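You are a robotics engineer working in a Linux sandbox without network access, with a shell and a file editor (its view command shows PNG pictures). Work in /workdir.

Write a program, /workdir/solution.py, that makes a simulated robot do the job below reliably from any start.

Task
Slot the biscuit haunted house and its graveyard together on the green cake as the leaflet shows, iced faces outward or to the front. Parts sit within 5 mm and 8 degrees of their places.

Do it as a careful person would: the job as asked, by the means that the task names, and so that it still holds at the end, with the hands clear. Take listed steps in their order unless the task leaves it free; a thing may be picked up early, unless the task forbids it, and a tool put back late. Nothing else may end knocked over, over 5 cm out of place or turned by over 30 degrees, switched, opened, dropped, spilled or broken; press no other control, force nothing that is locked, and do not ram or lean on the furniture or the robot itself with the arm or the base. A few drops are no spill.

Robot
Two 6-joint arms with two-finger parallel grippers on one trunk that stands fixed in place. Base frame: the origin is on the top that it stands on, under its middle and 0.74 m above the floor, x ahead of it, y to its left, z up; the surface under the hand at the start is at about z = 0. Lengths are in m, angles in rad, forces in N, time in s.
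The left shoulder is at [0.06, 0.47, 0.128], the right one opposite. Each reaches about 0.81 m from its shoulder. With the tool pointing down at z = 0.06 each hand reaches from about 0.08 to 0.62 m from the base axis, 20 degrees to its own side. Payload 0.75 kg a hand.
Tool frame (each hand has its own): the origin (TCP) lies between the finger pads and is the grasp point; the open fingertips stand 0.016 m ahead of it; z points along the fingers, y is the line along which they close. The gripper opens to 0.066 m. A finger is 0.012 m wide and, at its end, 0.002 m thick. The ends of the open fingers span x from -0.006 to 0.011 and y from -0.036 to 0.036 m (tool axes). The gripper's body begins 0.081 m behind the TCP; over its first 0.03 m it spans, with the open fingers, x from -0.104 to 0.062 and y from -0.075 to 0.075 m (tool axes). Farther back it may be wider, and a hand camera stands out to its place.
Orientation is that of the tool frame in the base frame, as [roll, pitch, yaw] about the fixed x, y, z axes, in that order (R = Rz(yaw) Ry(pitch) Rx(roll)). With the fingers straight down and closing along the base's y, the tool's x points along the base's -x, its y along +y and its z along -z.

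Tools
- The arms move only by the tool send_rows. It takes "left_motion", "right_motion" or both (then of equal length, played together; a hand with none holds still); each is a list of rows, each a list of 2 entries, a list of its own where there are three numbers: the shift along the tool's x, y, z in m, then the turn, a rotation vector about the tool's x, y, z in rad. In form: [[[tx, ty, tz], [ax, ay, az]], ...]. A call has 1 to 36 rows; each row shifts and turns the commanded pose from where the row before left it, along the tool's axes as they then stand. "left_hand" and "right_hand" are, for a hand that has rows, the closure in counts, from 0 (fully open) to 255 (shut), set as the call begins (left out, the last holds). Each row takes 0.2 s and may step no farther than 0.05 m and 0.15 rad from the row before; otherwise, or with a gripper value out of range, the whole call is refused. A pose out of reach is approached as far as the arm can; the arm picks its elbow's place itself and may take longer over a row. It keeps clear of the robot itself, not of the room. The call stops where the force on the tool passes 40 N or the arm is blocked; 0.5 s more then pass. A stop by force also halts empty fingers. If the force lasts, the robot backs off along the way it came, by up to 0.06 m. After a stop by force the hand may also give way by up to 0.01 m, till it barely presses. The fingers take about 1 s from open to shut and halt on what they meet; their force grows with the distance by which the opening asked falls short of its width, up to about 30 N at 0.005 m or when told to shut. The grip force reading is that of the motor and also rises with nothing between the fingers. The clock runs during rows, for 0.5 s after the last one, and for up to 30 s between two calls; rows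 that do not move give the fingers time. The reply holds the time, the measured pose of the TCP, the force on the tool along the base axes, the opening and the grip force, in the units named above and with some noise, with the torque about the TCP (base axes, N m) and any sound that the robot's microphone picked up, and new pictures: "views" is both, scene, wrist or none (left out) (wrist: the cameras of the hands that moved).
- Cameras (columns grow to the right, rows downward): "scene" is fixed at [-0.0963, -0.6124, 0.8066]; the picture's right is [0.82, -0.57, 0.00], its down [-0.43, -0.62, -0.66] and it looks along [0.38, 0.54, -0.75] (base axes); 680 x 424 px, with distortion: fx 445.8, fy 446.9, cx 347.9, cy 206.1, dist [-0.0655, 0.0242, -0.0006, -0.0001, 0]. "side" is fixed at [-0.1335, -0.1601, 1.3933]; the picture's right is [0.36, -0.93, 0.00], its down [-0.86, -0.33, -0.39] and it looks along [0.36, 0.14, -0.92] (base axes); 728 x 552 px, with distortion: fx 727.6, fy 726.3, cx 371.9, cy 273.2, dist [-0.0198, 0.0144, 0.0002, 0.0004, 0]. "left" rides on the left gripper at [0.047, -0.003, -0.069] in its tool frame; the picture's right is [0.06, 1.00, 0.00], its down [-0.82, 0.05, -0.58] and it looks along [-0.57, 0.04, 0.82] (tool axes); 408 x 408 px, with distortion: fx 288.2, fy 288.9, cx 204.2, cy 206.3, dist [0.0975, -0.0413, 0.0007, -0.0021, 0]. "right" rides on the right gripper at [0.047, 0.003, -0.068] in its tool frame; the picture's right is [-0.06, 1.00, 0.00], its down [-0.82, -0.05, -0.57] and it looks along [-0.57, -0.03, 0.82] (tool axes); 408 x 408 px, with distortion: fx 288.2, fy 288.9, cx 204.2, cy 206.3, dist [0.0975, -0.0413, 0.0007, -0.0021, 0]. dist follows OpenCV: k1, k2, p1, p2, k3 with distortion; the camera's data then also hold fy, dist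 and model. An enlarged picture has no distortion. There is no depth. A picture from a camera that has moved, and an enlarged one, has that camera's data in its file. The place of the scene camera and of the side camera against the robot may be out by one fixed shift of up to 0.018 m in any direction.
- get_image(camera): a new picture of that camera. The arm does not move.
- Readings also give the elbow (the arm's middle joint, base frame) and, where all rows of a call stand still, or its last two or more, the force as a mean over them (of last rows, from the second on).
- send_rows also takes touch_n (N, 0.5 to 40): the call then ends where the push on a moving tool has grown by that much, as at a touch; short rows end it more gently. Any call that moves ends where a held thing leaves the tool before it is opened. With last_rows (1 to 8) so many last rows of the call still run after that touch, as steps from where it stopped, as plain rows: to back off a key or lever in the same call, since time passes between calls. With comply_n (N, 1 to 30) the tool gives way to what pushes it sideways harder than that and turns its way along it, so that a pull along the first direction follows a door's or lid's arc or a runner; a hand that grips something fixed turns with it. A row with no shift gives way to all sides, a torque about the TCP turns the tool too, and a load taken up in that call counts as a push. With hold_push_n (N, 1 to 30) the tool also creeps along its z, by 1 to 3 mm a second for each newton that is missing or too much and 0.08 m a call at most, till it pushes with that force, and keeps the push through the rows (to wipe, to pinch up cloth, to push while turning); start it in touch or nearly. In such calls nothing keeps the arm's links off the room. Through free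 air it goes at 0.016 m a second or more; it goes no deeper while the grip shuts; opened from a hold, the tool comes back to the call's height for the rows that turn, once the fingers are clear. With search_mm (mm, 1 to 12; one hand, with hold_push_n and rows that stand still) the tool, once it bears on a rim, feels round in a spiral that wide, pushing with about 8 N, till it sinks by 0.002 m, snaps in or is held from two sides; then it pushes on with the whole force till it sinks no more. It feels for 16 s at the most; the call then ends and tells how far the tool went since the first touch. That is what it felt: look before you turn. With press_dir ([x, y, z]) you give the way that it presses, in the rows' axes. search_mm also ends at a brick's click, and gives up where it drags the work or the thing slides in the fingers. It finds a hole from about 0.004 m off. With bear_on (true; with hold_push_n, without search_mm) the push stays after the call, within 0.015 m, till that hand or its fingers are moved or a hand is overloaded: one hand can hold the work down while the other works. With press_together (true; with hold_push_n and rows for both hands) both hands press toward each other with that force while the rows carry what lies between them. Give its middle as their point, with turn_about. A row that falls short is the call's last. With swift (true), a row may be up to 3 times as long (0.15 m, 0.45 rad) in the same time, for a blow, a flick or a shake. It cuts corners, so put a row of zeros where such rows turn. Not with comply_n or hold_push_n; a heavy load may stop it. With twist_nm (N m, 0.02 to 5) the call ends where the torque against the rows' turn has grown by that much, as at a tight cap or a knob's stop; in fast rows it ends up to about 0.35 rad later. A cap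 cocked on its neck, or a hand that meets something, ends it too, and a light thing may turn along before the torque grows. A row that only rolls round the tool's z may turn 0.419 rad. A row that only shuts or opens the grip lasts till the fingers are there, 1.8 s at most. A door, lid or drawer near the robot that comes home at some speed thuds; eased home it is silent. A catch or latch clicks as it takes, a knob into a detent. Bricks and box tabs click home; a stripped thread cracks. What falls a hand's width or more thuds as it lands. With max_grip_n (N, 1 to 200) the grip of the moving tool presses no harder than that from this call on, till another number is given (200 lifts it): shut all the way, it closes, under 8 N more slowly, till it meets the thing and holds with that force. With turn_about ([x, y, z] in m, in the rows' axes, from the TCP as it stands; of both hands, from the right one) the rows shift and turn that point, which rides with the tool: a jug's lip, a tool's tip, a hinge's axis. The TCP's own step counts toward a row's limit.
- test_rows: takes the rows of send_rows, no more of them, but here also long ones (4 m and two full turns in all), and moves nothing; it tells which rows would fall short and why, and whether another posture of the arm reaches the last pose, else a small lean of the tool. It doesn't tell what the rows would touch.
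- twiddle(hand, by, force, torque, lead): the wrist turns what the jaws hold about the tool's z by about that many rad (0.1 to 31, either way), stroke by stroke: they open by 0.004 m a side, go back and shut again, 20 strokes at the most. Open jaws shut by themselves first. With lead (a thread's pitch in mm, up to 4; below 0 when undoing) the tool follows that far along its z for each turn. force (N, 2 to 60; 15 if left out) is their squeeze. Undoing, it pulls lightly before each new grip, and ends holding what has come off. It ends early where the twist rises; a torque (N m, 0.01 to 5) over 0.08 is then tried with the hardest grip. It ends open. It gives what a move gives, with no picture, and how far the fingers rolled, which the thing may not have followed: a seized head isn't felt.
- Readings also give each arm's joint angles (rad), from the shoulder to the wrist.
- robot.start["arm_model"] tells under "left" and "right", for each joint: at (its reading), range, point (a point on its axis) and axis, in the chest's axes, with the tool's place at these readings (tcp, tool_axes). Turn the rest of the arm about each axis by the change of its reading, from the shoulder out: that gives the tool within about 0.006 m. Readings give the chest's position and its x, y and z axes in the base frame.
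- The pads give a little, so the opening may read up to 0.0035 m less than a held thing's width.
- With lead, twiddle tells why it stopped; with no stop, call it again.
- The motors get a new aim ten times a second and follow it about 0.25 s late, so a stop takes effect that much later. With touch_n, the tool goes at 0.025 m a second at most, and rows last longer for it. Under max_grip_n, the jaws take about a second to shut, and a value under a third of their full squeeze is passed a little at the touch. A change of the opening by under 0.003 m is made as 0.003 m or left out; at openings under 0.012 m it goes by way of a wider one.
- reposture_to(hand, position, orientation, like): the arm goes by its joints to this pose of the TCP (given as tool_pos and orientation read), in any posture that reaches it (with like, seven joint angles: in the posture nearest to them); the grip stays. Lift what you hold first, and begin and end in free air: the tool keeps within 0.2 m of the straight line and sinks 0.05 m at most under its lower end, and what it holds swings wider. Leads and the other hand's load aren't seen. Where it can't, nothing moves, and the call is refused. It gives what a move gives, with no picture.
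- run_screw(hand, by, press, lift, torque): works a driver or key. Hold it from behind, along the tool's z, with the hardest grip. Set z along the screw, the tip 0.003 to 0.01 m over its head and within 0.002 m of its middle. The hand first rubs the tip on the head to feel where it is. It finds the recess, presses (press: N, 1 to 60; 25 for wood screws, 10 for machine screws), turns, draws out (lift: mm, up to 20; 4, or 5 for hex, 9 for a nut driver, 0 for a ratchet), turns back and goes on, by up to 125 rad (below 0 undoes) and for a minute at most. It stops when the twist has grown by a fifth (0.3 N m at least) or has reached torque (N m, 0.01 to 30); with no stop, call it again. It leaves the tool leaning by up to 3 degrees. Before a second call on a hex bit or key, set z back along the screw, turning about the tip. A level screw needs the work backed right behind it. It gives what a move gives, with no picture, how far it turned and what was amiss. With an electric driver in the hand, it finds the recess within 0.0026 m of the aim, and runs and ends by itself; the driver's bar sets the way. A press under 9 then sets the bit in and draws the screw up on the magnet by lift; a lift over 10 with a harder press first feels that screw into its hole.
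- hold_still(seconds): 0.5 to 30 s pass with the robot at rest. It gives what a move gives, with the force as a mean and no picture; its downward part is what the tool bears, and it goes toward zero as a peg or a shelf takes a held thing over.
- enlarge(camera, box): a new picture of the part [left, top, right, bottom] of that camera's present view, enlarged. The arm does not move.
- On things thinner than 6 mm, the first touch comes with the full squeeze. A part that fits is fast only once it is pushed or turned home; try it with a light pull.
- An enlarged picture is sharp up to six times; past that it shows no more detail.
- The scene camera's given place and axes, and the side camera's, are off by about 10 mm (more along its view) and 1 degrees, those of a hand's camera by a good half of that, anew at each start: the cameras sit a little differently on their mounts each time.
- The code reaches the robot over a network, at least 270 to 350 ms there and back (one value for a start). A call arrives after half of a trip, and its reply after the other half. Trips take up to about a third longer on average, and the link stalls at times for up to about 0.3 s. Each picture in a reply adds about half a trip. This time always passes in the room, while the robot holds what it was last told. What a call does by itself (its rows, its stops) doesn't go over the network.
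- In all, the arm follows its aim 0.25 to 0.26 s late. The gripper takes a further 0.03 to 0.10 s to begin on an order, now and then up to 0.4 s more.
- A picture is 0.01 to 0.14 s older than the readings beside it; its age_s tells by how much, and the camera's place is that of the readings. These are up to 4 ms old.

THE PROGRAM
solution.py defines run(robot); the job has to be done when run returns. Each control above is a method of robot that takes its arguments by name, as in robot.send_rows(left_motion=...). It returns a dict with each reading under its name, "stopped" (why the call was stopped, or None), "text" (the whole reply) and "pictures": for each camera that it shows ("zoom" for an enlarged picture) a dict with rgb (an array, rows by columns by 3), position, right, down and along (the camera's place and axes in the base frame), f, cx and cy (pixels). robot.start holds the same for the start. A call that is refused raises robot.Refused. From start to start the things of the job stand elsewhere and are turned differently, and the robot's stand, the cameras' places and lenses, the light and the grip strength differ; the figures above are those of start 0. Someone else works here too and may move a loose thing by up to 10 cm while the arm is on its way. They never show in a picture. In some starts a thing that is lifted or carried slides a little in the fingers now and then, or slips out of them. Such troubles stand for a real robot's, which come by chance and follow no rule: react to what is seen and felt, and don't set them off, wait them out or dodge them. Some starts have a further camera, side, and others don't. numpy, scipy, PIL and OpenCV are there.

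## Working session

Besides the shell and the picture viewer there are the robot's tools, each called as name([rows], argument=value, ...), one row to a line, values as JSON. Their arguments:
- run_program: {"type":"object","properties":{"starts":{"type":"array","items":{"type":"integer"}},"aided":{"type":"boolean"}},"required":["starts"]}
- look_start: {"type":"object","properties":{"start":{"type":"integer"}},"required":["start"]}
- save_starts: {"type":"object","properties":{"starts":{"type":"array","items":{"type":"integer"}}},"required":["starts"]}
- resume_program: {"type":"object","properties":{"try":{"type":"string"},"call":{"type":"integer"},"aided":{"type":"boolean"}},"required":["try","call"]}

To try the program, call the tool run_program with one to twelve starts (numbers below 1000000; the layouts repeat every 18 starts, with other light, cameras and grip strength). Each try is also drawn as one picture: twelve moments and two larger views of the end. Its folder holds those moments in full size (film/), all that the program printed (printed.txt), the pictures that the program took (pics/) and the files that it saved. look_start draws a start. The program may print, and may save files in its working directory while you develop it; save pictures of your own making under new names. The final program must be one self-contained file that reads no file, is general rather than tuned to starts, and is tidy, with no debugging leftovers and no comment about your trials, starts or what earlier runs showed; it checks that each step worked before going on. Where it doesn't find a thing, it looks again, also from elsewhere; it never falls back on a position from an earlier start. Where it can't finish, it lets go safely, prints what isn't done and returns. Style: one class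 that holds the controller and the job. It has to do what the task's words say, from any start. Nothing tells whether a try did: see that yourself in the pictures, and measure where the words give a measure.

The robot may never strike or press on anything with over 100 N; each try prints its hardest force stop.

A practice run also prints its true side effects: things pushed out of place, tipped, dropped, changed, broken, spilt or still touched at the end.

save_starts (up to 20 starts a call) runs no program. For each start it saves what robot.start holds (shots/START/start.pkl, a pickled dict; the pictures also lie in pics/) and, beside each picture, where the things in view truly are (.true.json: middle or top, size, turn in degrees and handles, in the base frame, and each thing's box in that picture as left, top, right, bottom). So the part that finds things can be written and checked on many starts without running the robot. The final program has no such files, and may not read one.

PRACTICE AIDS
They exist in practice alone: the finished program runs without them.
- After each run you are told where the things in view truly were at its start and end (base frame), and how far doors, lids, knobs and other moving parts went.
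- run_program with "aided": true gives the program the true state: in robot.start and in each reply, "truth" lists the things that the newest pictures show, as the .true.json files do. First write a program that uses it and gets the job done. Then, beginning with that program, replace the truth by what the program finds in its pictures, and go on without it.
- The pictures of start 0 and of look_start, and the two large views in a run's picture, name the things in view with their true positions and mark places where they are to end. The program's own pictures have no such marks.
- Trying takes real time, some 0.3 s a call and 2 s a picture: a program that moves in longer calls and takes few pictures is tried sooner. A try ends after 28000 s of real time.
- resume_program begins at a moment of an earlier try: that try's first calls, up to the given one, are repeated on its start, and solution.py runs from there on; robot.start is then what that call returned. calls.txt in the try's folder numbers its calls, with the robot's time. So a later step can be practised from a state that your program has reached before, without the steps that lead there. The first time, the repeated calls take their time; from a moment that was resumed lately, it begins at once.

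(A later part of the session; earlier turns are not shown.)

```bash
cd /workdir/dev; cat src/p_job.py src/e_hand.py src/d_kit.py
```

```text
    # ------------------------------------------------------------ planning

    def opening(self, part, leaving=False):
        """How wide the fingers stand when they go in on a part, or when they leave it."""
        return (44 if part.shape.round else 14 if leaving else 21.5) * MM

    def goals(self, place):
        """The poses that a place stands for, moved along with the parts that carry it."""
        carriers = [part for part in self.parts if part.kind in place.on]
        goals = [self.cake @ T for T in place.poses]
        if not carriers:
            return goals
        seat = place.poses[0][2, 3] * Y + 0.03 * Y
        meant = np.array([apply(self.cake @ part.place.poses[0], seat) for part in carriers])
        found = np.array([apply(part.pose, seat) for part in carriers])
        yaw = 0.0
        if len(carriers) == 2:
            yaw = np.cross(unit(meant[1] - meant[0]), unit(found[1] - found[0]))[2]
        motion = pose((found - meant).mean(axis=0)) @ turned_at(meant.mean(axis=0), spin(Z, yaw))
        return [motion @ T for T in goals]

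    def above(self, arm, place, goal, lift):
        """A part's pose on its way down. Till shortly before it engages, a side wall is skewed
        toward the arm and shifted inward, so that both its ends come down between the gables."""
        skew = place.skew * (lift > place.mouth + 6 * MM)
        inward = pose(-45 * MM * math.sin(skew) * Z)
        return shifted(goal @ inward @ spin(Y, -arm.side * skew) @ place.release, lift * Z)

    def taking_cost(self, arm, part, grips, cost):
        T, out = part.pose @ grips, way_out(part.shape, grips)
        stages = [T, drawn_back(T, out), drawn_back(T, out / 2), shifted(T, 0.05 * Z)]
        return self.strain(arm, stages, cost + leverage(part.shape, part.pose, grips), self.opening(part),
                           self.surroundings(part))

    def putting_cost(self, arm, part, place, goal, grips, cost, least=2 * MM):
        T, out = goal @ place.release @ grips, way_out(part.shape, grips)
        stages = [T, drawn_back(T, out), drawn_back(T, out / 2)]
        stages += [self.above(arm, place, goal, lift) @ grips for lift in np.linspace(place.clear, place.mouth + 8 * MM, 3)]
        return self.strain(arm, stages, cost + leverage(part.shape, goal @ place.release, grips), self.opening(part, True),
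                           self.surroundings(part), least)

    def plan_handover(self, part, giver, first, first_cost, second, second_cost):
        """The best grips for both hands, and a pose of the part at which both can hold it."""
        taker, gap, best = self.other(giver), max(self.opening(part), 22 * MM), Record(cost=np.inf)
        a, b = [self.random.permutation(np.argsort(cost)[:min(1500, np.isfinite(cost).sum())])[:250]
                for cost in (first_cost, second_cost)]
        a, b = [index.ravel() for index in np.meshgrid(a, b)]
        cosine = (first[a, :3, 2] * second[b, :3, 2]).sum(axis=1)
        cost = first_cost[a] + second_cost[b] + short_of(cosine, -0.5, 0.5)
        order = np.argsort(np.where(cosine < 0.4, cost, np.inf))[:min(6000, (cosine < 0.4).sum())]
        a, b, cost = a[order], b[order], cost[order]
        room = room_of(moved_balls(invert(first[a]) @ second[b], hand_balls(gap)), hand_solids(HERE, gap), 0.015)
        cost = np.where(room > 4 * MM, cost + short_of(room, 12 * MM, 5 * MM), np.inf)
        solids, count = self.surroundings(part), 300
        for k in np.argsort(cost)[:min(12, np.isfinite(cost).sum())]:
            if cost[k] > best.cost:
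                break
            A, B = first[a[k]], second[b[k]]
            down = unit(A[:3, 2] + B[:3, 2])
            across = unit(A[:3, 2] - B[:3, 2]) * -giver.side
            level = pose(R=np.array([np.cross(across, -down), across, -down])) @ pose(-part.shape.centre)
            yaw, roll = self.random.uniform(-1, 1, (2, count)) * [[1.2], [0.7]]
            T = pose(self.random.uniform((0.16, -0.15, 0.1), (0.38, 0.15, 0.3), (count, 3))) @ spin(Z, yaw) @ spin(X, roll) @ level
            total = cost[k] + (leverage(part.shape, T, A) + leverage(part.shape, T, B)) / 2 + 3 * T[:, 2, 3]
            total[room_of(moved_balls(T, part.shape.balls), solids) < 0.03] = np.inf
            for arm, G in ((giver, A), (taker, B)):
                total = self.strain(arm, [T @ G, drawn_back(T @ G, way_out(part.shape, G))], total, gap, solids, 12 * MM)
            for n in np.argsort(total)[:4]:
                body = self.body(giver, self.joints(giver, T[n] @ A), gap)
                if total[n] < best.cost and self.room(taker, self.joints(taker, T[n] @ B)[None], body, gap)[0] > 4 * MM:
                    best = Record(cost=total[n], arm=giver, grip=A, meeting=T[n], second=B)
        best.cost += HANDOVER_COST
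        return best

    def plan(self, part, place):
        """The cheapest way to take a part to a place: an arm and its grip, and either the goal, or
        a meeting with the other hand and that hand's grip. The other hand puts it in its place, or
        else holds it for the first to take anew."""
        grips, quality = random_grips(part.shape, self.random)
        holder = self.holder(part)
        if holder:
            firsts = [(holder, holder.grip[None], np.zeros(1))]
        else:
            firsts = [(arm, grips, self.taking_cost(arm, part, grips, quality)) for arm in self.arms]
        firsts = [first for first in firsts if np.isfinite(first[2]).any()]
        best, goals = Record(cost=np.inf, meeting=None), self.goals(place)
        for arm, first, cost in firsts:
            for k, goal in enumerate(goals):
                total = self.putting_cost(arm, part, place, goal, first, cost, -1.5 * MM if holder else 2 * MM)
                if total.min() < best.cost:
                    best = Record(cost=total.min(), arm=arm, grip=first[total.argmin()], meeting=None, goal=k)
        for arm, first, cost in firsts:
            if best.cost > cost.min() + HANDOVER_COST + 2:
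                last = np.min([self.putting_cost(self.other(arm), part, place, goal, grips, quality) for goal in goals], axis=0)
                best = min(best, self.plan_handover(part, arm, first, cost, grips, last), key=lambda plan: plan.cost)
        for arm, first, cost in firsts:
            if not np.isfinite(best.cost):
                last = np.min([self.putting_cost(arm, part, place, goal, grips, quality) for goal in goals], axis=0)
                cosine = grips[:, :3, 2] @ grips[last.argmin(), :3, 2]
                relay = np.where(cosine < 0.1, quality + short_of(-cosine, 0.3, 0.3) + last.min() + HANDOVER_COST, np.inf)
                best = self.plan_handover(part, arm, first, cost, grips, relay)
        return best

    def best_plan(self, part, place):
        """Plans are drawn at random, so a dear one is drawn again a few times."""
        best = self.plan(part, place)
        for enough in (4, 7, 12, 20):
            if best.cost > enough:
                best = min(best, self.plan(part, place), key=lambda plan: plan.cost)
        return best


# ---------------------------------------------------------------- the robot's own shape (mm)

PINCH = np.array([4.5, 0, 14]) * MM
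WIDE_OPEN = 66 * MM
RUN_UP, PINCH_STROKE = 10.47 * MM, 4.3 * MM
GENTLE_GRIP, SURE_GRIP = 4, 1.4
SWING_LIMIT = 1.2e-4
HANDOVER_COST = 5
HAND_BLOCKS = [block(-22, 23, -76, 76, -101, -70), block(22, 65, -12, 12, -93, -70),
               block(-112, -39, -28, 28, -140, -92), block(-39, 33, -32, 32, -230, -84)]
FINGER_BLOCKS = [block(-2, 11, 0, 4, 12, 17.5), block(-4, 13, 0, 8, 3, 12), block(-9, 15, 1, 13, -8, 3),
                 block(-15, 19, 2, 20, -26, -8), block(-26, 28, 2, 26, -72, -26)]
UPPER_BLOCKS = [block(-22, 22, -25, 25, 0, 315), block(-10, 90, -35, 35, 270, 330)]
FOREARM_BLOCKS = [block(-22, 22, -25, 25, 0, 150), block(-32, 32, -36, 36, 150, 310)]
PEDESTAL = [(prism(rectangle(-101, 101, -90, 90, 61), -128, -48), HERE)]
TURRET = [(block(-30, 30, -56, 56, -48, 7), HERE)]
POLE = [(prism(circle(5, 0, 55), 0, 75), HERE), (block(-25, 25, -25, 25, 0, 700), pose(0.02 * X) @ spin(Y, -0.32)),
        (block(-190, -50, -70, 70, 590, 740), HERE)]
MIRROR = np.diag([1.0, -1.0, 1.0, 1.0])

HAND_BALLS = np.vstack([balls_of(b, size, 5) for b, size in zip(HAND_BLOCKS, (27, 23, 26, 36))])
JUTTING_BALLS = np.vstack([balls_of(b, 27) for b in HAND_BLOCKS[:3]])
FINGER_BALLS = np.vstack([balls_of(b, size) for b, size in zip(FINGER_BLOCKS, (4.5, 8, 12, 17, 23))])
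UPPER_BALLS = np.vstack([balls_of(b, size, 2) for b, size in zip(UPPER_BLOCKS, (45, 33))])[3:]
FOREARM_BALLS = np.vstack([balls_of(b, size, 3) for b, size in zip(FOREARM_BLOCKS, (45, 55))])
GUARD_FINGER = np.array([(3, -2, 7, 16), (0, 2, -25, 27), (20, 18, -48, 17), (-16, 16, -45, 19)]) * MM
GUARD_HAND = np.array([(14, 72, -77, 10), (-16, 77, -73, 6), (51, 0, -83, 19), (-85, 0, -101, 33),
                       (0, 45, -88, 18), (0, 0, -120, 36), (0, 0, -180, 36)]) * MM


def finger_poses(gap):
    return [side @ pose(gap / 2 * Y) for side in (HERE, MIRROR)]


def finger_solids(T, gap):
    return [(b, T @ F) for b in FINGER_BLOCKS for F in finger_poses(gap)]


def hand_solids(T, gap):
    return [(b, T) for b in HAND_BLOCKS] + finger_solids(T, gap)


def hand_balls(gap):
    return np.vstack([HAND_BALLS] + [moved_balls(F, FINGER_BALLS) for F in finger_poses(gap)])


def guard_balls(gap):
    """The hand as the robot takes it when it keeps clear of itself."""
    half = np.vstack([GUARD_HAND, moved_balls(pose(gap / 2 * Y), GUARD_FINGER)])
    return np.vstack([half, moved_balls(MIRROR, half)])


def random_grips(shape, random):
    """Tool poses, in a part's frame, that pinch its faces from all sides, and the cost of each."""
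    count = 1500 if shape.round else 24000
    widest = 1.3 * SWING_LIMIT / shape.area
    points = random.uniform(*np.clip(shape.box, (-widest, 0, 0), (widest, 1, 0)), (count, 3))
    base = spin(X, 90 * DEG) @ spin(Z, math.pi * random.integers(0, 2, count)) @ pose(-PINCH)
    grips = spin(Z, random.uniform(-math.pi, math.pi, count)) @ base
    if shape.round:
        return pose(shape.centre) @ spin(Y, random.uniform(0, 2 * math.pi, count)) @ grips @ pose(3 * MM * Z), np.zeros(count)
    grips = pose(points) @ grips
    pad = apply(grips, PINCH + np.array([(0, 0, 0), (-6, 0, 2), (6, 0, 2)]) * MM)
    depth = -from_outline(shape, pad)
    keep = (depth[:, 0] > 3.5 * MM) & (depth.min(axis=1) > 0)
    grips, depth = grips[keep][:12000], depth[keep][:12000]
    keep = room_of(moved_balls(grips, HAND_BALLS), [(shape, HERE)], 5 * MM) > 2 * MM
    cost = short_of(depth, np.array([12, 9, 9]) * MM, 4 * MM).mean(axis=1) + (way_out(shape, grips) / 0.08) ** 2
    return grips[keep], cost[keep]


def way_out(shape, grips):
    """How far the tool has to draw back till its fingers are clear of the part."""
    local = apply(invert(grips), shape.balls[:, :3])
    deep = np.where(abs(local[..., 0]) < 35 * MM, shape.balls[:, 3] - local[..., 2], 0)
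    return deep.max(axis=-1) + 32 * MM


def drawn_back(T, distance):
    return T @ pose(-np.multiply.outer(distance, Z))


def squared(grip):
    """The nearest grip in which the fingers lie flat on a biscuit's faces."""
    y, z = Z * np.sign(grip[2, 1]), unit(grip[:3, 2] * (1, 1, 0))
    return pose(apply(grip, PINCH) * (1, 1, 0), np.array([np.cross(y, z), y, z]).T) @ pose(-PINCH)


def lever(shape, T, grips):
    """The way from the pinch to the centre of mass, for a part at this pose."""
    return (T[..., :3, :3] @ (shape.centre - apply(grips, PINCH))[..., None])[..., 0]


def swing(shape, T, grips):
    """How hard a part's weight turns it between the fingers; at one, a light pinch still holds."""
    torque = np.cross(lever(shape, T, grips), Z) * shape.area
    return abs((torque * (T @ grips)[..., :3, 1]).sum(axis=-1)) / SWING_LIMIT


def leverage(shape, T, grips):
    """The cost of a part's weight twisting it in the fingers."""
    arm, turning = lever(shape, T, grips), swing(shape, T, grips)
    cost = turning ** 2 + short_of(1.1, turning, 0.1) + (length(arm[..., :2]) / 0.05) ** 2
    return np.where(turning < 1.8, cost + short_of(-arm[..., 2], 0.01, 0.03), np.inf)


# ---------------------------------------------------------------- the kit (mm)
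# The cake's frame lies on its top, in the middle of the house: x to the back, y to the left.
# A rack's lies on the table, under its gable. A part's lies at its foot: y up, z out of the icing.

CAKE_TOP = 21.5 * MM
CAKE_MIDDLE = np.array([-40, -45, 0]) * MM
SLOTS = [(50, 0, 7.6, 60.6), (-50, 0, 7.6, 60.6), (0, 48, 50.6, 7.6), (0, -48, 50.6, 7.6),
         (12, -145, 7.6, 36.6), (-70, -107, 7.6, 24.6), (-70, -167, 7.6, 24.6), (-122, -140, 7.6, 24.6),
         (-92, 55, 7.6, 24.6), (-134, 63, 7.6, 44.6), (-134, -63, 7.6, 44.6)]
PEG_HOLE = (-94, -50)
UPRIGHT = pose(R=np.array([-Y, Z, -X]).T)


def cake_shape():
    """The cake. Its outline, slots and hole are chamfered; a path of low stones lies on it."""
    edges = []
    for z, back, slopes, crease in ((-1.5, 0, (45, 90), 1.0), (0, 1.5, (0, 45), 0.0)):
        edges.append(rim(rectangle(back - 150, 70 - back, back - 200, 110 - back, 12 - back), z, slopes, 12, 0.3 * crease))
        edges.append(rim(circle(*PEG_HOLE, 4.5 + back, 10)[::-1], z, slopes, crease=crease))
        for x, y, deep, wide in SLOTS:
            a, b = deep / 2 + back, wide / 2 + back
            edges.append(rim(rectangle(x - a, x + a, y - b, y + b)[::-1], z, slopes, crease=crease))
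    for k in range(4):
        for radius, z, slopes in ((7.3, 1, (0, 50)), (8.2, 0, (180, 50))):
            edges.append(rim(circle(-68 - 22 * k, 3 if k % 2 else -3, radius, 12), z, slopes, crease=0))
    return prism(rectangle(-150, 70, -200, 110, 12), -CAKE_TOP / MM, 0, np.vstack(edges))


def rack_shape():
    outline = rectangle(-242, 22, -120, 120, 9)
    return prism(outline, 0, 22, rim(outline, 22, (0, 90), 12, crease=0.2, contour=0.6))


def biscuit(half):
    """A biscuit's shape, with its balls, its area and its centre of mass."""
    outline = mirrored(half)
    shape = prism(outline, -3.5, 3.5, np.vstack([rim(outline, 3.2, (0, 90), 2.5, crease=0.2),
                                                 rim(outline, -3.2, (180, 90), 2.5, crease=0.2)]))
    points = np.vstack([outline, along(outline, 14)[0]]) * MM
    shape.balls = np.c_[points, np.zeros(len(points)), np.full(len(points), 3.5 * MM)]
    shape.marks, shape.foot = shape.balls[:, :3], outline[outline[:, 1] == 0, 0].max() * MM
    moments = cv2.moments(outline.astype(np.float32))
    shape.area, shape.centre = moments["m00"] * MM ** 2, moments["m01"] / moments["m00"] * MM * Y
    return shape


def pumpkin():
    """A ribbed body with a peg and a stem. Its fixed edges are the rings at their ends."""
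    body = [(15.5 * math.cos(a), 28 + 12 * math.sin(a)) for a in np.arange(-75, 76, 15) * DEG]
    shape = biscuit([(3, 0), (4, 1), *body, (2.3, 40), (1.9, 45)])
    shape.box[:, 2], shape.round, shape.centre = (-22 * MM, 22 * MM), True, 28 * MM * Y
    rings = np.vstack([rim(circle(0, 0, radius, 10), height, slopes, crease=crease) for radius, height, slopes, crease in
                       ((3.2, 0, (180, 135), 0.2), (4, 1, (135, 90), 0), (4, 16.4, (90, 170), 1),
                        (2.3, 39.8, (90, 0), 1), (1.9, 45, (0, 90), 0.2))])
    shape.edges = np.c_[(rings[:, :12].reshape(-1, 3) @ about(X, 90 * DEG)).reshape(-1, 12), rings[:, 12:]]
    shape.stalks = np.array([(4, y) for y in np.arange(2, 16, 1.5)] + [(2.2, 41), (2.1, 42.5), (2, 44)]) * MM
    shape.radii = np.array([15.5, 12, 15.5]) * MM
    shape.balls = np.array([(0, 4, 0, 5), (0, 12, 0, 5), (0, 28, 0, 16), (0, 43, 0, 2)]) * MM
    shape.marks = np.array([(x, y, z) for radius, y in ((4, 0), (4, 4), (4, 8), (4, 12), (16, 28))
                            for x, z in circle(0, 0, radius + 1, 6)] + [(0, 46, 0)]) * MM
    return shape


CAKE, RACK = cake_shape(), rack_shape()
GABLE = biscuit([(30, 0), (30, 16), (55, 16), (55, 64), (59.5, 66.2), (76.5, 80.3), (73, 84.3), (68.6, 83.4),
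                 (61.8, 77.3), (5.4, 144.5), (4, 142.5), (4, 129.5)])
BRANCHES = np.array([(25, 0), (14, 30), (27, 42), (42, 44), (40, 53), (26, 54), (32, 74), (23, 76), (14, 57), (12, 86)])
SHAPES = {
    "plain gable": GABLE,
    "house front": GABLE,
    "side wall": biscuit([(25, 0), (25, 16), (45.5, 16), (45.5, 82)]),
    "bat": biscuit([(44, 0), (46, 2), (46, 10), (54.6, 10), (54.6, 2), (56, 0), (64, 0), (64, 34), (52, 40),
                    (66, 56), (36.5, 68), (22.5, 54), (10.5, 52), (9, 70), (4, 62)]),
    "roof": biscuit([(43, 0), (45.3, 3), (45.3, 8), (55, 8), (55, 3), (57.2, 0), (68, 0), (68, 93)]),
    "split tree": biscuit([(18, 0), (18, 16), *(BRANCHES + (0, 16)), (6.2, 102), (4.2, 98.5), (4.1, 51.8)]),
    "pointed tree": biscuit([(4.1, 36), (4.2, 2.8), (6.1, 0), *BRANCHES, (0, 98)]),
    "gravestone": biscuit([(12, 0), (12, 16), (16, 16), (16, 42), (14, 50), (8, 56), (0, 58)]),
    "ghost": biscuit([(12, 0), (12, 16), (18, 16), (14, 36), (22, 46), (13, 50), (12, 62), (6, 68), (0, 70)]),
    "fence": biscuit([(22, 0), (22, 16), (31, 16), (31, 42), (24.8, 51), (18.5, 42), (18.5, 33), (6.2, 33),
                      (6.2, 42), (0, 51)]),
    "pumpkin": pumpkin(),
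}
SEATS = {
    "left": [("house front", 0, 0), ("split tree", -75, 60), ("pointed tree", -75, -60),
             ("side wall", -150, 62), ("side wall", -150, -62), ("gravestone", -220, 96.4),
             ("gravestone", -220, 34.4), ("gravestone", -220, -27.6), ("ghost", -220, -91.6)],
    "right": [("plain gable", 0, 0), ("roof", -55, 0), ("roof", -110, 0), ("bat", -165, 0),
              ("fence", -220, 85), ("fence", -220, -8)],
}


def standing(x, y, z=-16, yaw=0, lean=0):
    """The pose of a part with its foot here; at no yaw its icing faces the front."""
    return flat_pose(x * MM, y * MM, z * MM, yaw * DEG) @ UPRIGHT @ spin(X, -lean * DEG)


def place(kind, poses, clear=55, mouth=16, skew=0, steeper=0, on=()):
    """Where a part goes: equally good poses, the lifts (mm) at which it is clear of all and at
    which it begins to engage, the yaw with which it comes down, how much steeper than it will
    lie it is set on its notches, and the kinds that carry it."""
    return Record(kind=kind, poses=poses, clear=clear * MM, mouth=mouth * MM, skew=skew * DEG, on=on,
                  release=pose(1.3 * MM * Z * bool(steeper)) @ turned_at(np.array([0, 8, 3.5]) * MM, spin(X, steeper * DEG)))


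GABLES = ("plain gable", "house front")
LEAFLET = [
    place("plain gable", [standing(50, 0)], clear=45),
    place("house front", [standing(-50, 0)], clear=45),
    place("side wall", [standing(0, 48, yaw=-90)], clear=115, skew=32),
    place("side wall", [standing(0, -48, yaw=90)], clear=115, skew=32),
    place("bat", [standing(0, 0, 103.5, yaw) for yaw in (90, -90)], mouth=25, on=GABLES),
    place("roof", [standing(0, 69.6, 57.4, -90, 40)], clear=40, mouth=10, steeper=30, on=GABLES),
    place("roof", [standing(0, -69.6, 57.4, 90, 40)], clear=40, mouth=10, steeper=30, on=GABLES),
    place("split tree", [standing(12, -145)]),
    place("pointed tree", [standing(12, -145, 0, yaw) for yaw in (90, -90)], 110, 86, on=("split tree",)),
    place("gravestone", [standing(-70, -107)]),
    place("gravestone", [standing(-70, -167)]),
    place("gravestone", [standing(-122, -140)]),
    place("pumpkin", [standing(*PEG_HOLE, yaw=yaw) for yaw in range(0, 360, 20)], clear=75),
    place("ghost", [standing(-92, 55)]),
    place("fence", [standing(-134, 63)]),
    place("fence", [standing(-134, -63)]),
]

# What the arms keep away from, in the cake's frame: the table, the walls of its corner, the
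# leaning leaflet and the other things on the right.
ROOM = [(block(-600, 400, -1200, 600, -150, -21.5), HERE), (block(-800, 400, 498, 700, -50, 900), HERE),
        (block(320, 500, -1200, 600, -50, 900), HERE),
        (prism(np.array([(98, -22), (320, -22), (320, 255), (262, 255)]), -215, 310), spin(X, 90 * DEG)),
        (block(30, 110, -660, -570, -22, 165), HERE), (block(-78, 0, -690, -612, -22, 110), HERE),
        (block(-170, 400, -1200, -685, -22, 110), HERE)]
RACK_ZONES = {"left": block(-250, 180, 150, 460, -22, 135), "right": block(-270, 200, -560, -220, -22, 135)}
```

```bash
cd /workdir/dev; cat src/m_motion.py
```

```text
class Builder:
    """Controls both arms and builds the house. A step that fails raises RuntimeError."""

    def __init__(self, robot):
        self.robot = robot
        self.random = np.random.default_rng(0)
        self.arms = self.left, self.right = [self.new_arm(name) for name in ("left", "right")]
        self.cake, self.scene, self.sightings = None, None, []
        self.racks, self.told = {}, set()
        self.parts = [Record(kind=kind, shape=SHAPES[kind], rack=side, seat=standing(x, y, 6), pose=None, place=None)
                      for side, seats in SEATS.items() for kind, x, y in seats]
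        self.parts.append(Record(kind="pumpkin", shape=SHAPES["pumpkin"], rack=None, pose=None, place=None))

    def tell(self, news):
        if news not in self.told:
            self.told.add(news)
            print(news)

    # ------------------------------------------------------------ arms: state

    def new_arm(self, name):
        """An arm's state. Its errors are the joints' offsets, the camera's and the base's;
        its grip is the tool's pose in the frame of the part that it holds, its load. Barred are
        the postures that the robot has declined."""
        start = self.robot.start
        shoulder = np.add(start["chest position"], start["arm_model"][name]["point"][1])
        side = np.sign(shoulder[1])
        arm = Record(name=name, side=side, shoulder=shoulder, errors=np.zeros(17), load=None, grip=None,
                     way_back=None, barred=[],
                     signs=np.array([-side, 1, 1, -side, 1, -side]), lens=make_view(start["pictures"][name]))
        self.read(arm, start)
        arm.aim = arm.joints + give(arm.joints)[0]
        arm.mount = invert(shifted(chain(arm.joints)[0], shoulder)) @ arm.lens.pose
        return arm

    def read(self, arm, reply):
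        """Takes the joint angles from a reply, sharpened by the finer reading of the tool."""
        q = np.delete(reply[arm.name + "_joint angles"], 2) * arm.signs
        T = shifted(chain(q)[0], arm.shoulder)
        R = Rotation.from_euler("xyz", reply[arm.name + "_orientation"]).as_matrix()
        miss = np.r_[reply[arm.name + "_tool_pos"] - T[:3, 3], turn_vector(R @ T[:3, :3].T)]
        J, weight = jacobian(q), np.repeat([50.0, 0.4], 3)
        arm.joints = q + np.linalg.solve(J.T @ (weight[:, None] * J) + np.eye(6), J.T @ (weight * miss))
        arm.gap, arm.squeeze = reply[arm.name + "_finger_gap"], reply[arm.name + "_grasp_force"]

    def other(self, arm):
        return self.right if arm is self.left else self.left

    def base(self, arm):
        return pose(arm.shoulder) @ twist(np.r_[arm.errors[12:], 0])

    def frames(self, arm, q):
        """Where the upper arm, the forearm and the tool truly are at these joint readings."""
        return [self.base(arm) @ F for F in frames(q + arm.errors[:6])]

    def tool(self, arm, q=None):
        return self.frames(arm, arm.joints if q is None else q)[2]

    def mount(self, arm):
        return arm.mount @ twist(arm.errors[6:12])

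    def joints(self, arm, T):
        """The joint readings at which the tool is truly at this pose."""
        return joints_for(invert(self.base(arm)) @ T) - arm.errors[:6]

    def holder(self, part):
        return next((arm for arm in self.arms if arm.load is part), None)

    def where(self, part):
        arm = self.holder(part)
        return self.tool(arm) @ invert(arm.grip) if arm else part.pose

    # ------------------------------------------------------------ arms: moving

    def holds(self, arm):
        return arm.squeeze > 0.4

    def declined(self, arm, aims):
        """Asks the robot, before anything moves, which of these joint angles it cannot go through."""
        aims = aims[::-1][::1 + len(aims) // 36][::-1]
        reply = self.robot.test_rows(**{arm.name + "_motion": rows_through([arm.aim] + aims)})
        short = re.search(r"fall short: row (\d+)", reply["text"])
        self.note("barred", arm.name, aims[int(short[1]) - 1], reply["text"][28:110]) if short else 0
        return aims[int(short[1]) - 1] if short else None

    def send(self, arm, aims, alarms=15, **options):
        """Sends rows that lead the arm's aim through these joint angles. A light pinch can be
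        taken for a lost one; the rows then go on, as long as the fingers still feel their load."""
        steps = [arm.aim]
        for aim in aims:
            far, turned = apart(frames(steps[-1])[2], frames(aim)[2])
            count = 2 + int(max(far / 0.046, turned / 0.138, abs(aim - steps[-1]).max() / 0.16))
            steps += list(np.linspace(steps[-1], aim, count)[1:])
        rows = rows_through(steps)
        for first in range(0, len(rows), 36):
            try:
                reply = self.robot.send_rows(**{arm.name + "_motion": rows[first:first + 36]}, **options)
            except self.robot.Refused as refusal:
                raise RuntimeError(f"the {arm.name} arm refused: {refusal}") from refusal
            for each in self.arms:
                self.read(each, reply)
            stop = reply["stopped"] or ("out of reach" if "out of reach" in reply["text"] else "")
            arm.aim = arm.joints if reply["stopped"] else steps[min(first + 36, len(rows))]
            self.note("stop", arm.name, stop[:60], [(each.gap * 1e3, each.squeeze) for each in self.arms]) if stop else 0
            if any(each.load for each in self.arms) and not any(map(self.holds, self.arms)):
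                raise RuntimeError("it has slipped out of the fingers")
            row = re.search(r"row (\d+).*left the tool", stop)
            if row and alarms:
                return self.send(arm, steps[first + int(row[1]):] + steps[-1:], alarms - 1)
            if stop:
                raise RuntimeError(f"the {arm.name} arm stopped: {stop}")

    def follow(self, arm, path, **options):
        """Moves through joint angles, leading each joint by its sag and friction, then lets the
        aim rest where the joints hold still. What is missed corrects the reckoned aim."""
        aims, way, before = [], np.zeros(6), arm.joints
        for q in path:
            sag, friction = give(q)
            way = np.where(abs(q - before) > 1e-5, np.sign(q - before), way)
            aims.append(q + sag + way * friction)
            before = q
        declined = self.declined(arm, aims) if len(path) > 4 else None
        if declined is not None:
            arm.barred.append(declined)
            raise RuntimeError(f"the {arm.name} arm cannot reach there")
        self.send(arm, aims + [aims[-1]] * 2 + [path[-1] + sag], **options)
        arm.aim = arm.aim - 0.6 * (path[-1] - arm.joints)

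    def slide(self, arm, *goals, step=0.015):
        """Moves the tool in straight lines through some poses."""
        path, start = [], self.tool(arm)
        for goal in goals:
            far, turned = apart(start, goal)
            count = 1 + int(1.8 * max(far / step, turned / (6 * step)))
            path += [self.joints(arm, blend(start, goal, t)) for t in eased(count)]
            start = goal
        if abs(np.diff([arm.joints] + path, axis=0)).max() > 0.5:
            raise RuntimeError(f"the {arm.name} arm cannot go straight there")
        needed = abs(path - arm.joints).max(axis=0) > 0.0015
        self.follow(arm, np.where(needed, path, arm.joints))

    def settle(self, arm, goal, frame, within, tries=8):
        """Nudges the fewest joints, again and again, till a frame that rides with the tool is at
        its goal within so many mm along, and mrad about, its axes."""
        scale = np.array(within) * MM
        for attempt in range(tries + 1):
            F = self.tool(arm) @ frame
            miss = untwist(invert(F) @ goal @ frame) / scale
            if abs(miss).max() < 1 + 0.1 * attempt or attempt == tries:
                self.note("settled", arm.name, attempt, miss * within)
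                return
            J = np.kron(np.eye(2), F[:3, :3].T) @ jacobian(arm.joints + arm.errors[:6], frame[:3, 3]) / scale[:, None]
            A = J * JOINT_SETS[:, None]
            nudges = np.linalg.solve(A.swapaxes(1, 2) @ A + 400 * np.eye(6), (miss @ A)[..., None])[..., 0]
            risk = JOINT_SETS @ (((J * NUDGE_NOISE) ** 2).sum(axis=0) + 1e-3)
            self.follow(arm, [arm.joints + nudges[np.argmin(length(miss - nudges @ J.T) ** 2 + risk)]])

    def ask_fingers(self, arm, gap, force=200):
        self.send(arm, [arm.aim], max_grip_n=force, **{arm.name + "_hand": int(round(255 * (1 - gap / WIDE_OPEN)))})

    def set_fingers(self, arm, gap):
        if abs(gap - arm.gap) > 3 * MM:
            self.ask_fingers(arm, gap)

    # ------------------------------------------------------------ arms: keeping clear

    def things(self, *without):
        """The solids of the job that no hand holds."""
        solids = [(CAKE, self.cake)] + [(RACK, T) for T in self.racks.values()]
        return solids + [(part.shape, part.pose) for part in self.parts if part.pose is not None
                         and not self.holder(part) and not any(part is other for other in without)]

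    def surroundings(self, *without):
        """All that stands still. Till a rack is found, its whole side is kept clear of."""
        solids = self.things(*without) + [(shape, self.scene @ T) for shape, T in ROOM] + POLE
        return solids + [(RACK_ZONES[side], self.scene) for side in SEATS if side not in self.racks]

    def body(self, arm, q=None, gap=None):
        """The solids of an arm, now or at these joint readings."""
        upper, fore, tool = self.frames(arm, arm.joints if q is None else q)
        return ([(b, upper) for b in UPPER_BLOCKS] + [(b, fore) for b in FOREARM_BLOCKS]
                + hand_solids(tool, arm.gap if gap is None else gap))

    def loaded_body(self, arm):
        return self.body(arm) + ([(arm.load.shape, self.where(arm.load))] if arm.load else [])

    def base_room(self, arm, q, balls):
        """How far the hand is from the arm's base, which the robot guards by the joints' readings.
        Round a posture that it has declined, the room counts as smaller."""
        postures = np.vstack([q] + arm.barred)
        hand = moved_balls(frames(postures)[2], balls)
        turret = moved_balls(spin(Z, -postures[:, 0]) @ frames(postures)[2], balls)
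        room, declined = np.split(np.minimum(room_of(hand, PEDESTAL), room_of(turret, TURRET)), [len(q)])
        likeness = np.exp(-(length((q[:, None] - postures[len(q):]) * JOINT_TRAVEL) / 0.04) ** 2)
        return room - (likeness * (np.maximum(declined, 0) + 1 * MM)).max(axis=1, initial=0)

    def room(self, arm, q, solids, gap=None):
        """For a stack of joint readings, how far the arm is from the solids and from itself.
        Without a gap, the hand is as it is now, with its load."""
        upper, fore, tool = self.frames(arm, q)
        load = [moved_balls(invert(arm.grip), arm.load.shape.balls)] if gap is None and arm.load else []
        balls, guarded = [np.vstack([hand(arm.gap if gap is None else gap)] + load) for hand in (hand_balls, guard_balls)]
        links = np.hstack([moved_balls(upper, UPPER_BALLS), moved_balls(fore, FOREARM_BALLS)])
        return np.min([
            room_of(moved_balls(tool, balls), solids, 0.02), room_of(links, solids, 0.02),
            room_of(moved_balls(invert(upper) @ tool, balls), [(b, HERE) for b in UPPER_BLOCKS], 0.02),
            room_of(moved_balls(invert(fore) @ tool, JUTTING_BALLS), [(FOREARM_BLOCKS[1], HERE)], 0.02) + 5 * MM,
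            self.base_room(arm, q, guarded) + 2 * MM], axis=0)

    def strain(self, arm, stages, cost, gap, solids, least=2 * MM):
        """Adds to the costs of some choices what the postures and the tight spots of their tool
        poses cost, stage by stage; infinite where one is out of reach or too near something."""
        cost, q = np.array(cost, float), np.zeros((len(stages), len(cost), 6))
        spare, room = np.full((2, len(cost)), 1.0)
        left = np.flatnonzero(np.isfinite(cost))
        for k, poses in enumerate(stages):
            q[k, left] = self.joints(arm, poses[left])
            spare[left] = np.minimum(spare[left], spare_travel(q[k, left]))
            left = left[(spare[left] > 0.03 * (least > 0)) & (abs(q[k, left] - q[0, left]).max(axis=1) < 1.2)]
        for k in range(len(stages)):
            room[left] = np.minimum(room[left], self.room(arm, q[k, left], solids, gap))
            left = left[room[left] > least]
        total = np.full(len(cost), np.inf)
        total[left] = (cost + short_of(spare, 0.4, 0.25) + short_of(room, least + 7 * MM, 3 * MM))[left]
        return total

    def route(self, arm, goal, margin, steady):
        """Corners of a free way to some joint angles, or None. Next to its ends the way may be
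        as tight as they are. On a steady way the load does not swing."""
        solids = self.surroundings() + self.loaded_body(self.other(arm))
        nodes = np.array([arm.joints, goal])
        tight = self.room(arm, nodes, solids) - 1.5 * MM
        steady = steady and arm.load is not None and arm.load.shape.area > 0.003

        def turning(q):
            return swing(arm.load.shape, self.tool(arm, q) @ invert(arm.grip), arm.grip)

        def free(q):
            away = length((q[:, None] - nodes[:2]) * JOINT_TRAVEL)
            clear = self.room(arm, q, solids) > np.minimum((tight + 0.12 * away).min(axis=1), margin)
            return clear & (turning(q) < max(turning(nodes[:2]).max(), 1) + 0.3) if steady else clear

        known = {}
        for spread in (0, 0.03, 0.06, 0.1, 0.15, 0.2):
            if spread:
                share = np.clip(self.random.uniform(-0.3, 1.3, (250, 1)), 0, 1)
                q = arm.joints + share * (goal - arm.joints) + self.random.normal(0, 2 * spread, (250, 6)) * (0, 0, 0, 1, 1, 1)
                tools = shifted(self.tool(arm, q), self.random.normal(spread * Z, 0.7 * spread, (250, 3)))
                if steady:
                    T = tools @ invert(arm.grip)
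                    tools = pose(T[:, :3, 3], about(Z, yaw_of(T) + 90 * DEG)) @ UPRIGHT @ arm.grip
                q = self.joints(arm, tools)
                q = q[spare_travel(q) > 0.05]
                nodes = np.vstack([nodes, q[free(q)][:16]])
            ways = length((nodes[:, None] - nodes) * JOINT_TRAVEL)
            while True:
                costs = ways + 0.03
                for pair, is_free in known.items():
                    costs[pair] *= is_free
                totals, before = dijkstra(costs, indices=0, return_predecessors=True)
                if not np.isfinite(totals[1]):
                    break
                corners = [1]
                while corners[0]:
                    corners.insert(0, before[corners[0]])
                for a, b in zip(corners, corners[1:]):
                    if (a, b) not in known:
                        known[a, b] = free(np.linspace(nodes[a], nodes[b], 3 + int(ways[a, b] / 0.008))).all()
                    if not known[a, b]:
                        break
                else:
                    return nodes[corners]
        return None

    def travel(self, arm, goal, make_room=True):
        """Moves to joint angles by a free way; the other arm makes room if it has to."""
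        other = self.other(arm)
        crowded = make_room and self.room(arm, goal[None], self.loaded_body(other))[0] < 12 * MM
        corners = None if crowded else self.route(arm, goal, 14 * MM, True)
        if corners is None and make_room:
            self.park(other)
            corners = self.route(arm, goal, 14 * MM, True)
        if corners is None:
            corners = self.route(arm, goal, 6 * MM, False)
        if corners is None:
            raise RuntimeError(f"the {arm.name} arm has no free way")
        self.note("travel", arm.name, (self.tool(arm, corners[1:])[:, :3, 3] * 1e3).round().astype(int).tolist())
        path = []
        for start, end in zip(corners, corners[1:]):
            count = 2 + int(1.8 * max(length((end - start) * JOINT_TRAVEL) / 0.04, abs(end - start).max() / 0.14))
            path += [start + (end - start) * t for t in eased(count)]
        self.follow(arm, path)

    def park(self, arm):
        """Takes the arm to its own side, clear of the work."""
        height = 0.33 if arm.load else 0.26
        T = pose((0.35, arm.side * 0.36, height), about(Y, 165 * DEG))
        if apart(T, self.tool(arm))[0] > 0.02:
            self.travel(arm, self.joints(arm, T), make_room=False)
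```

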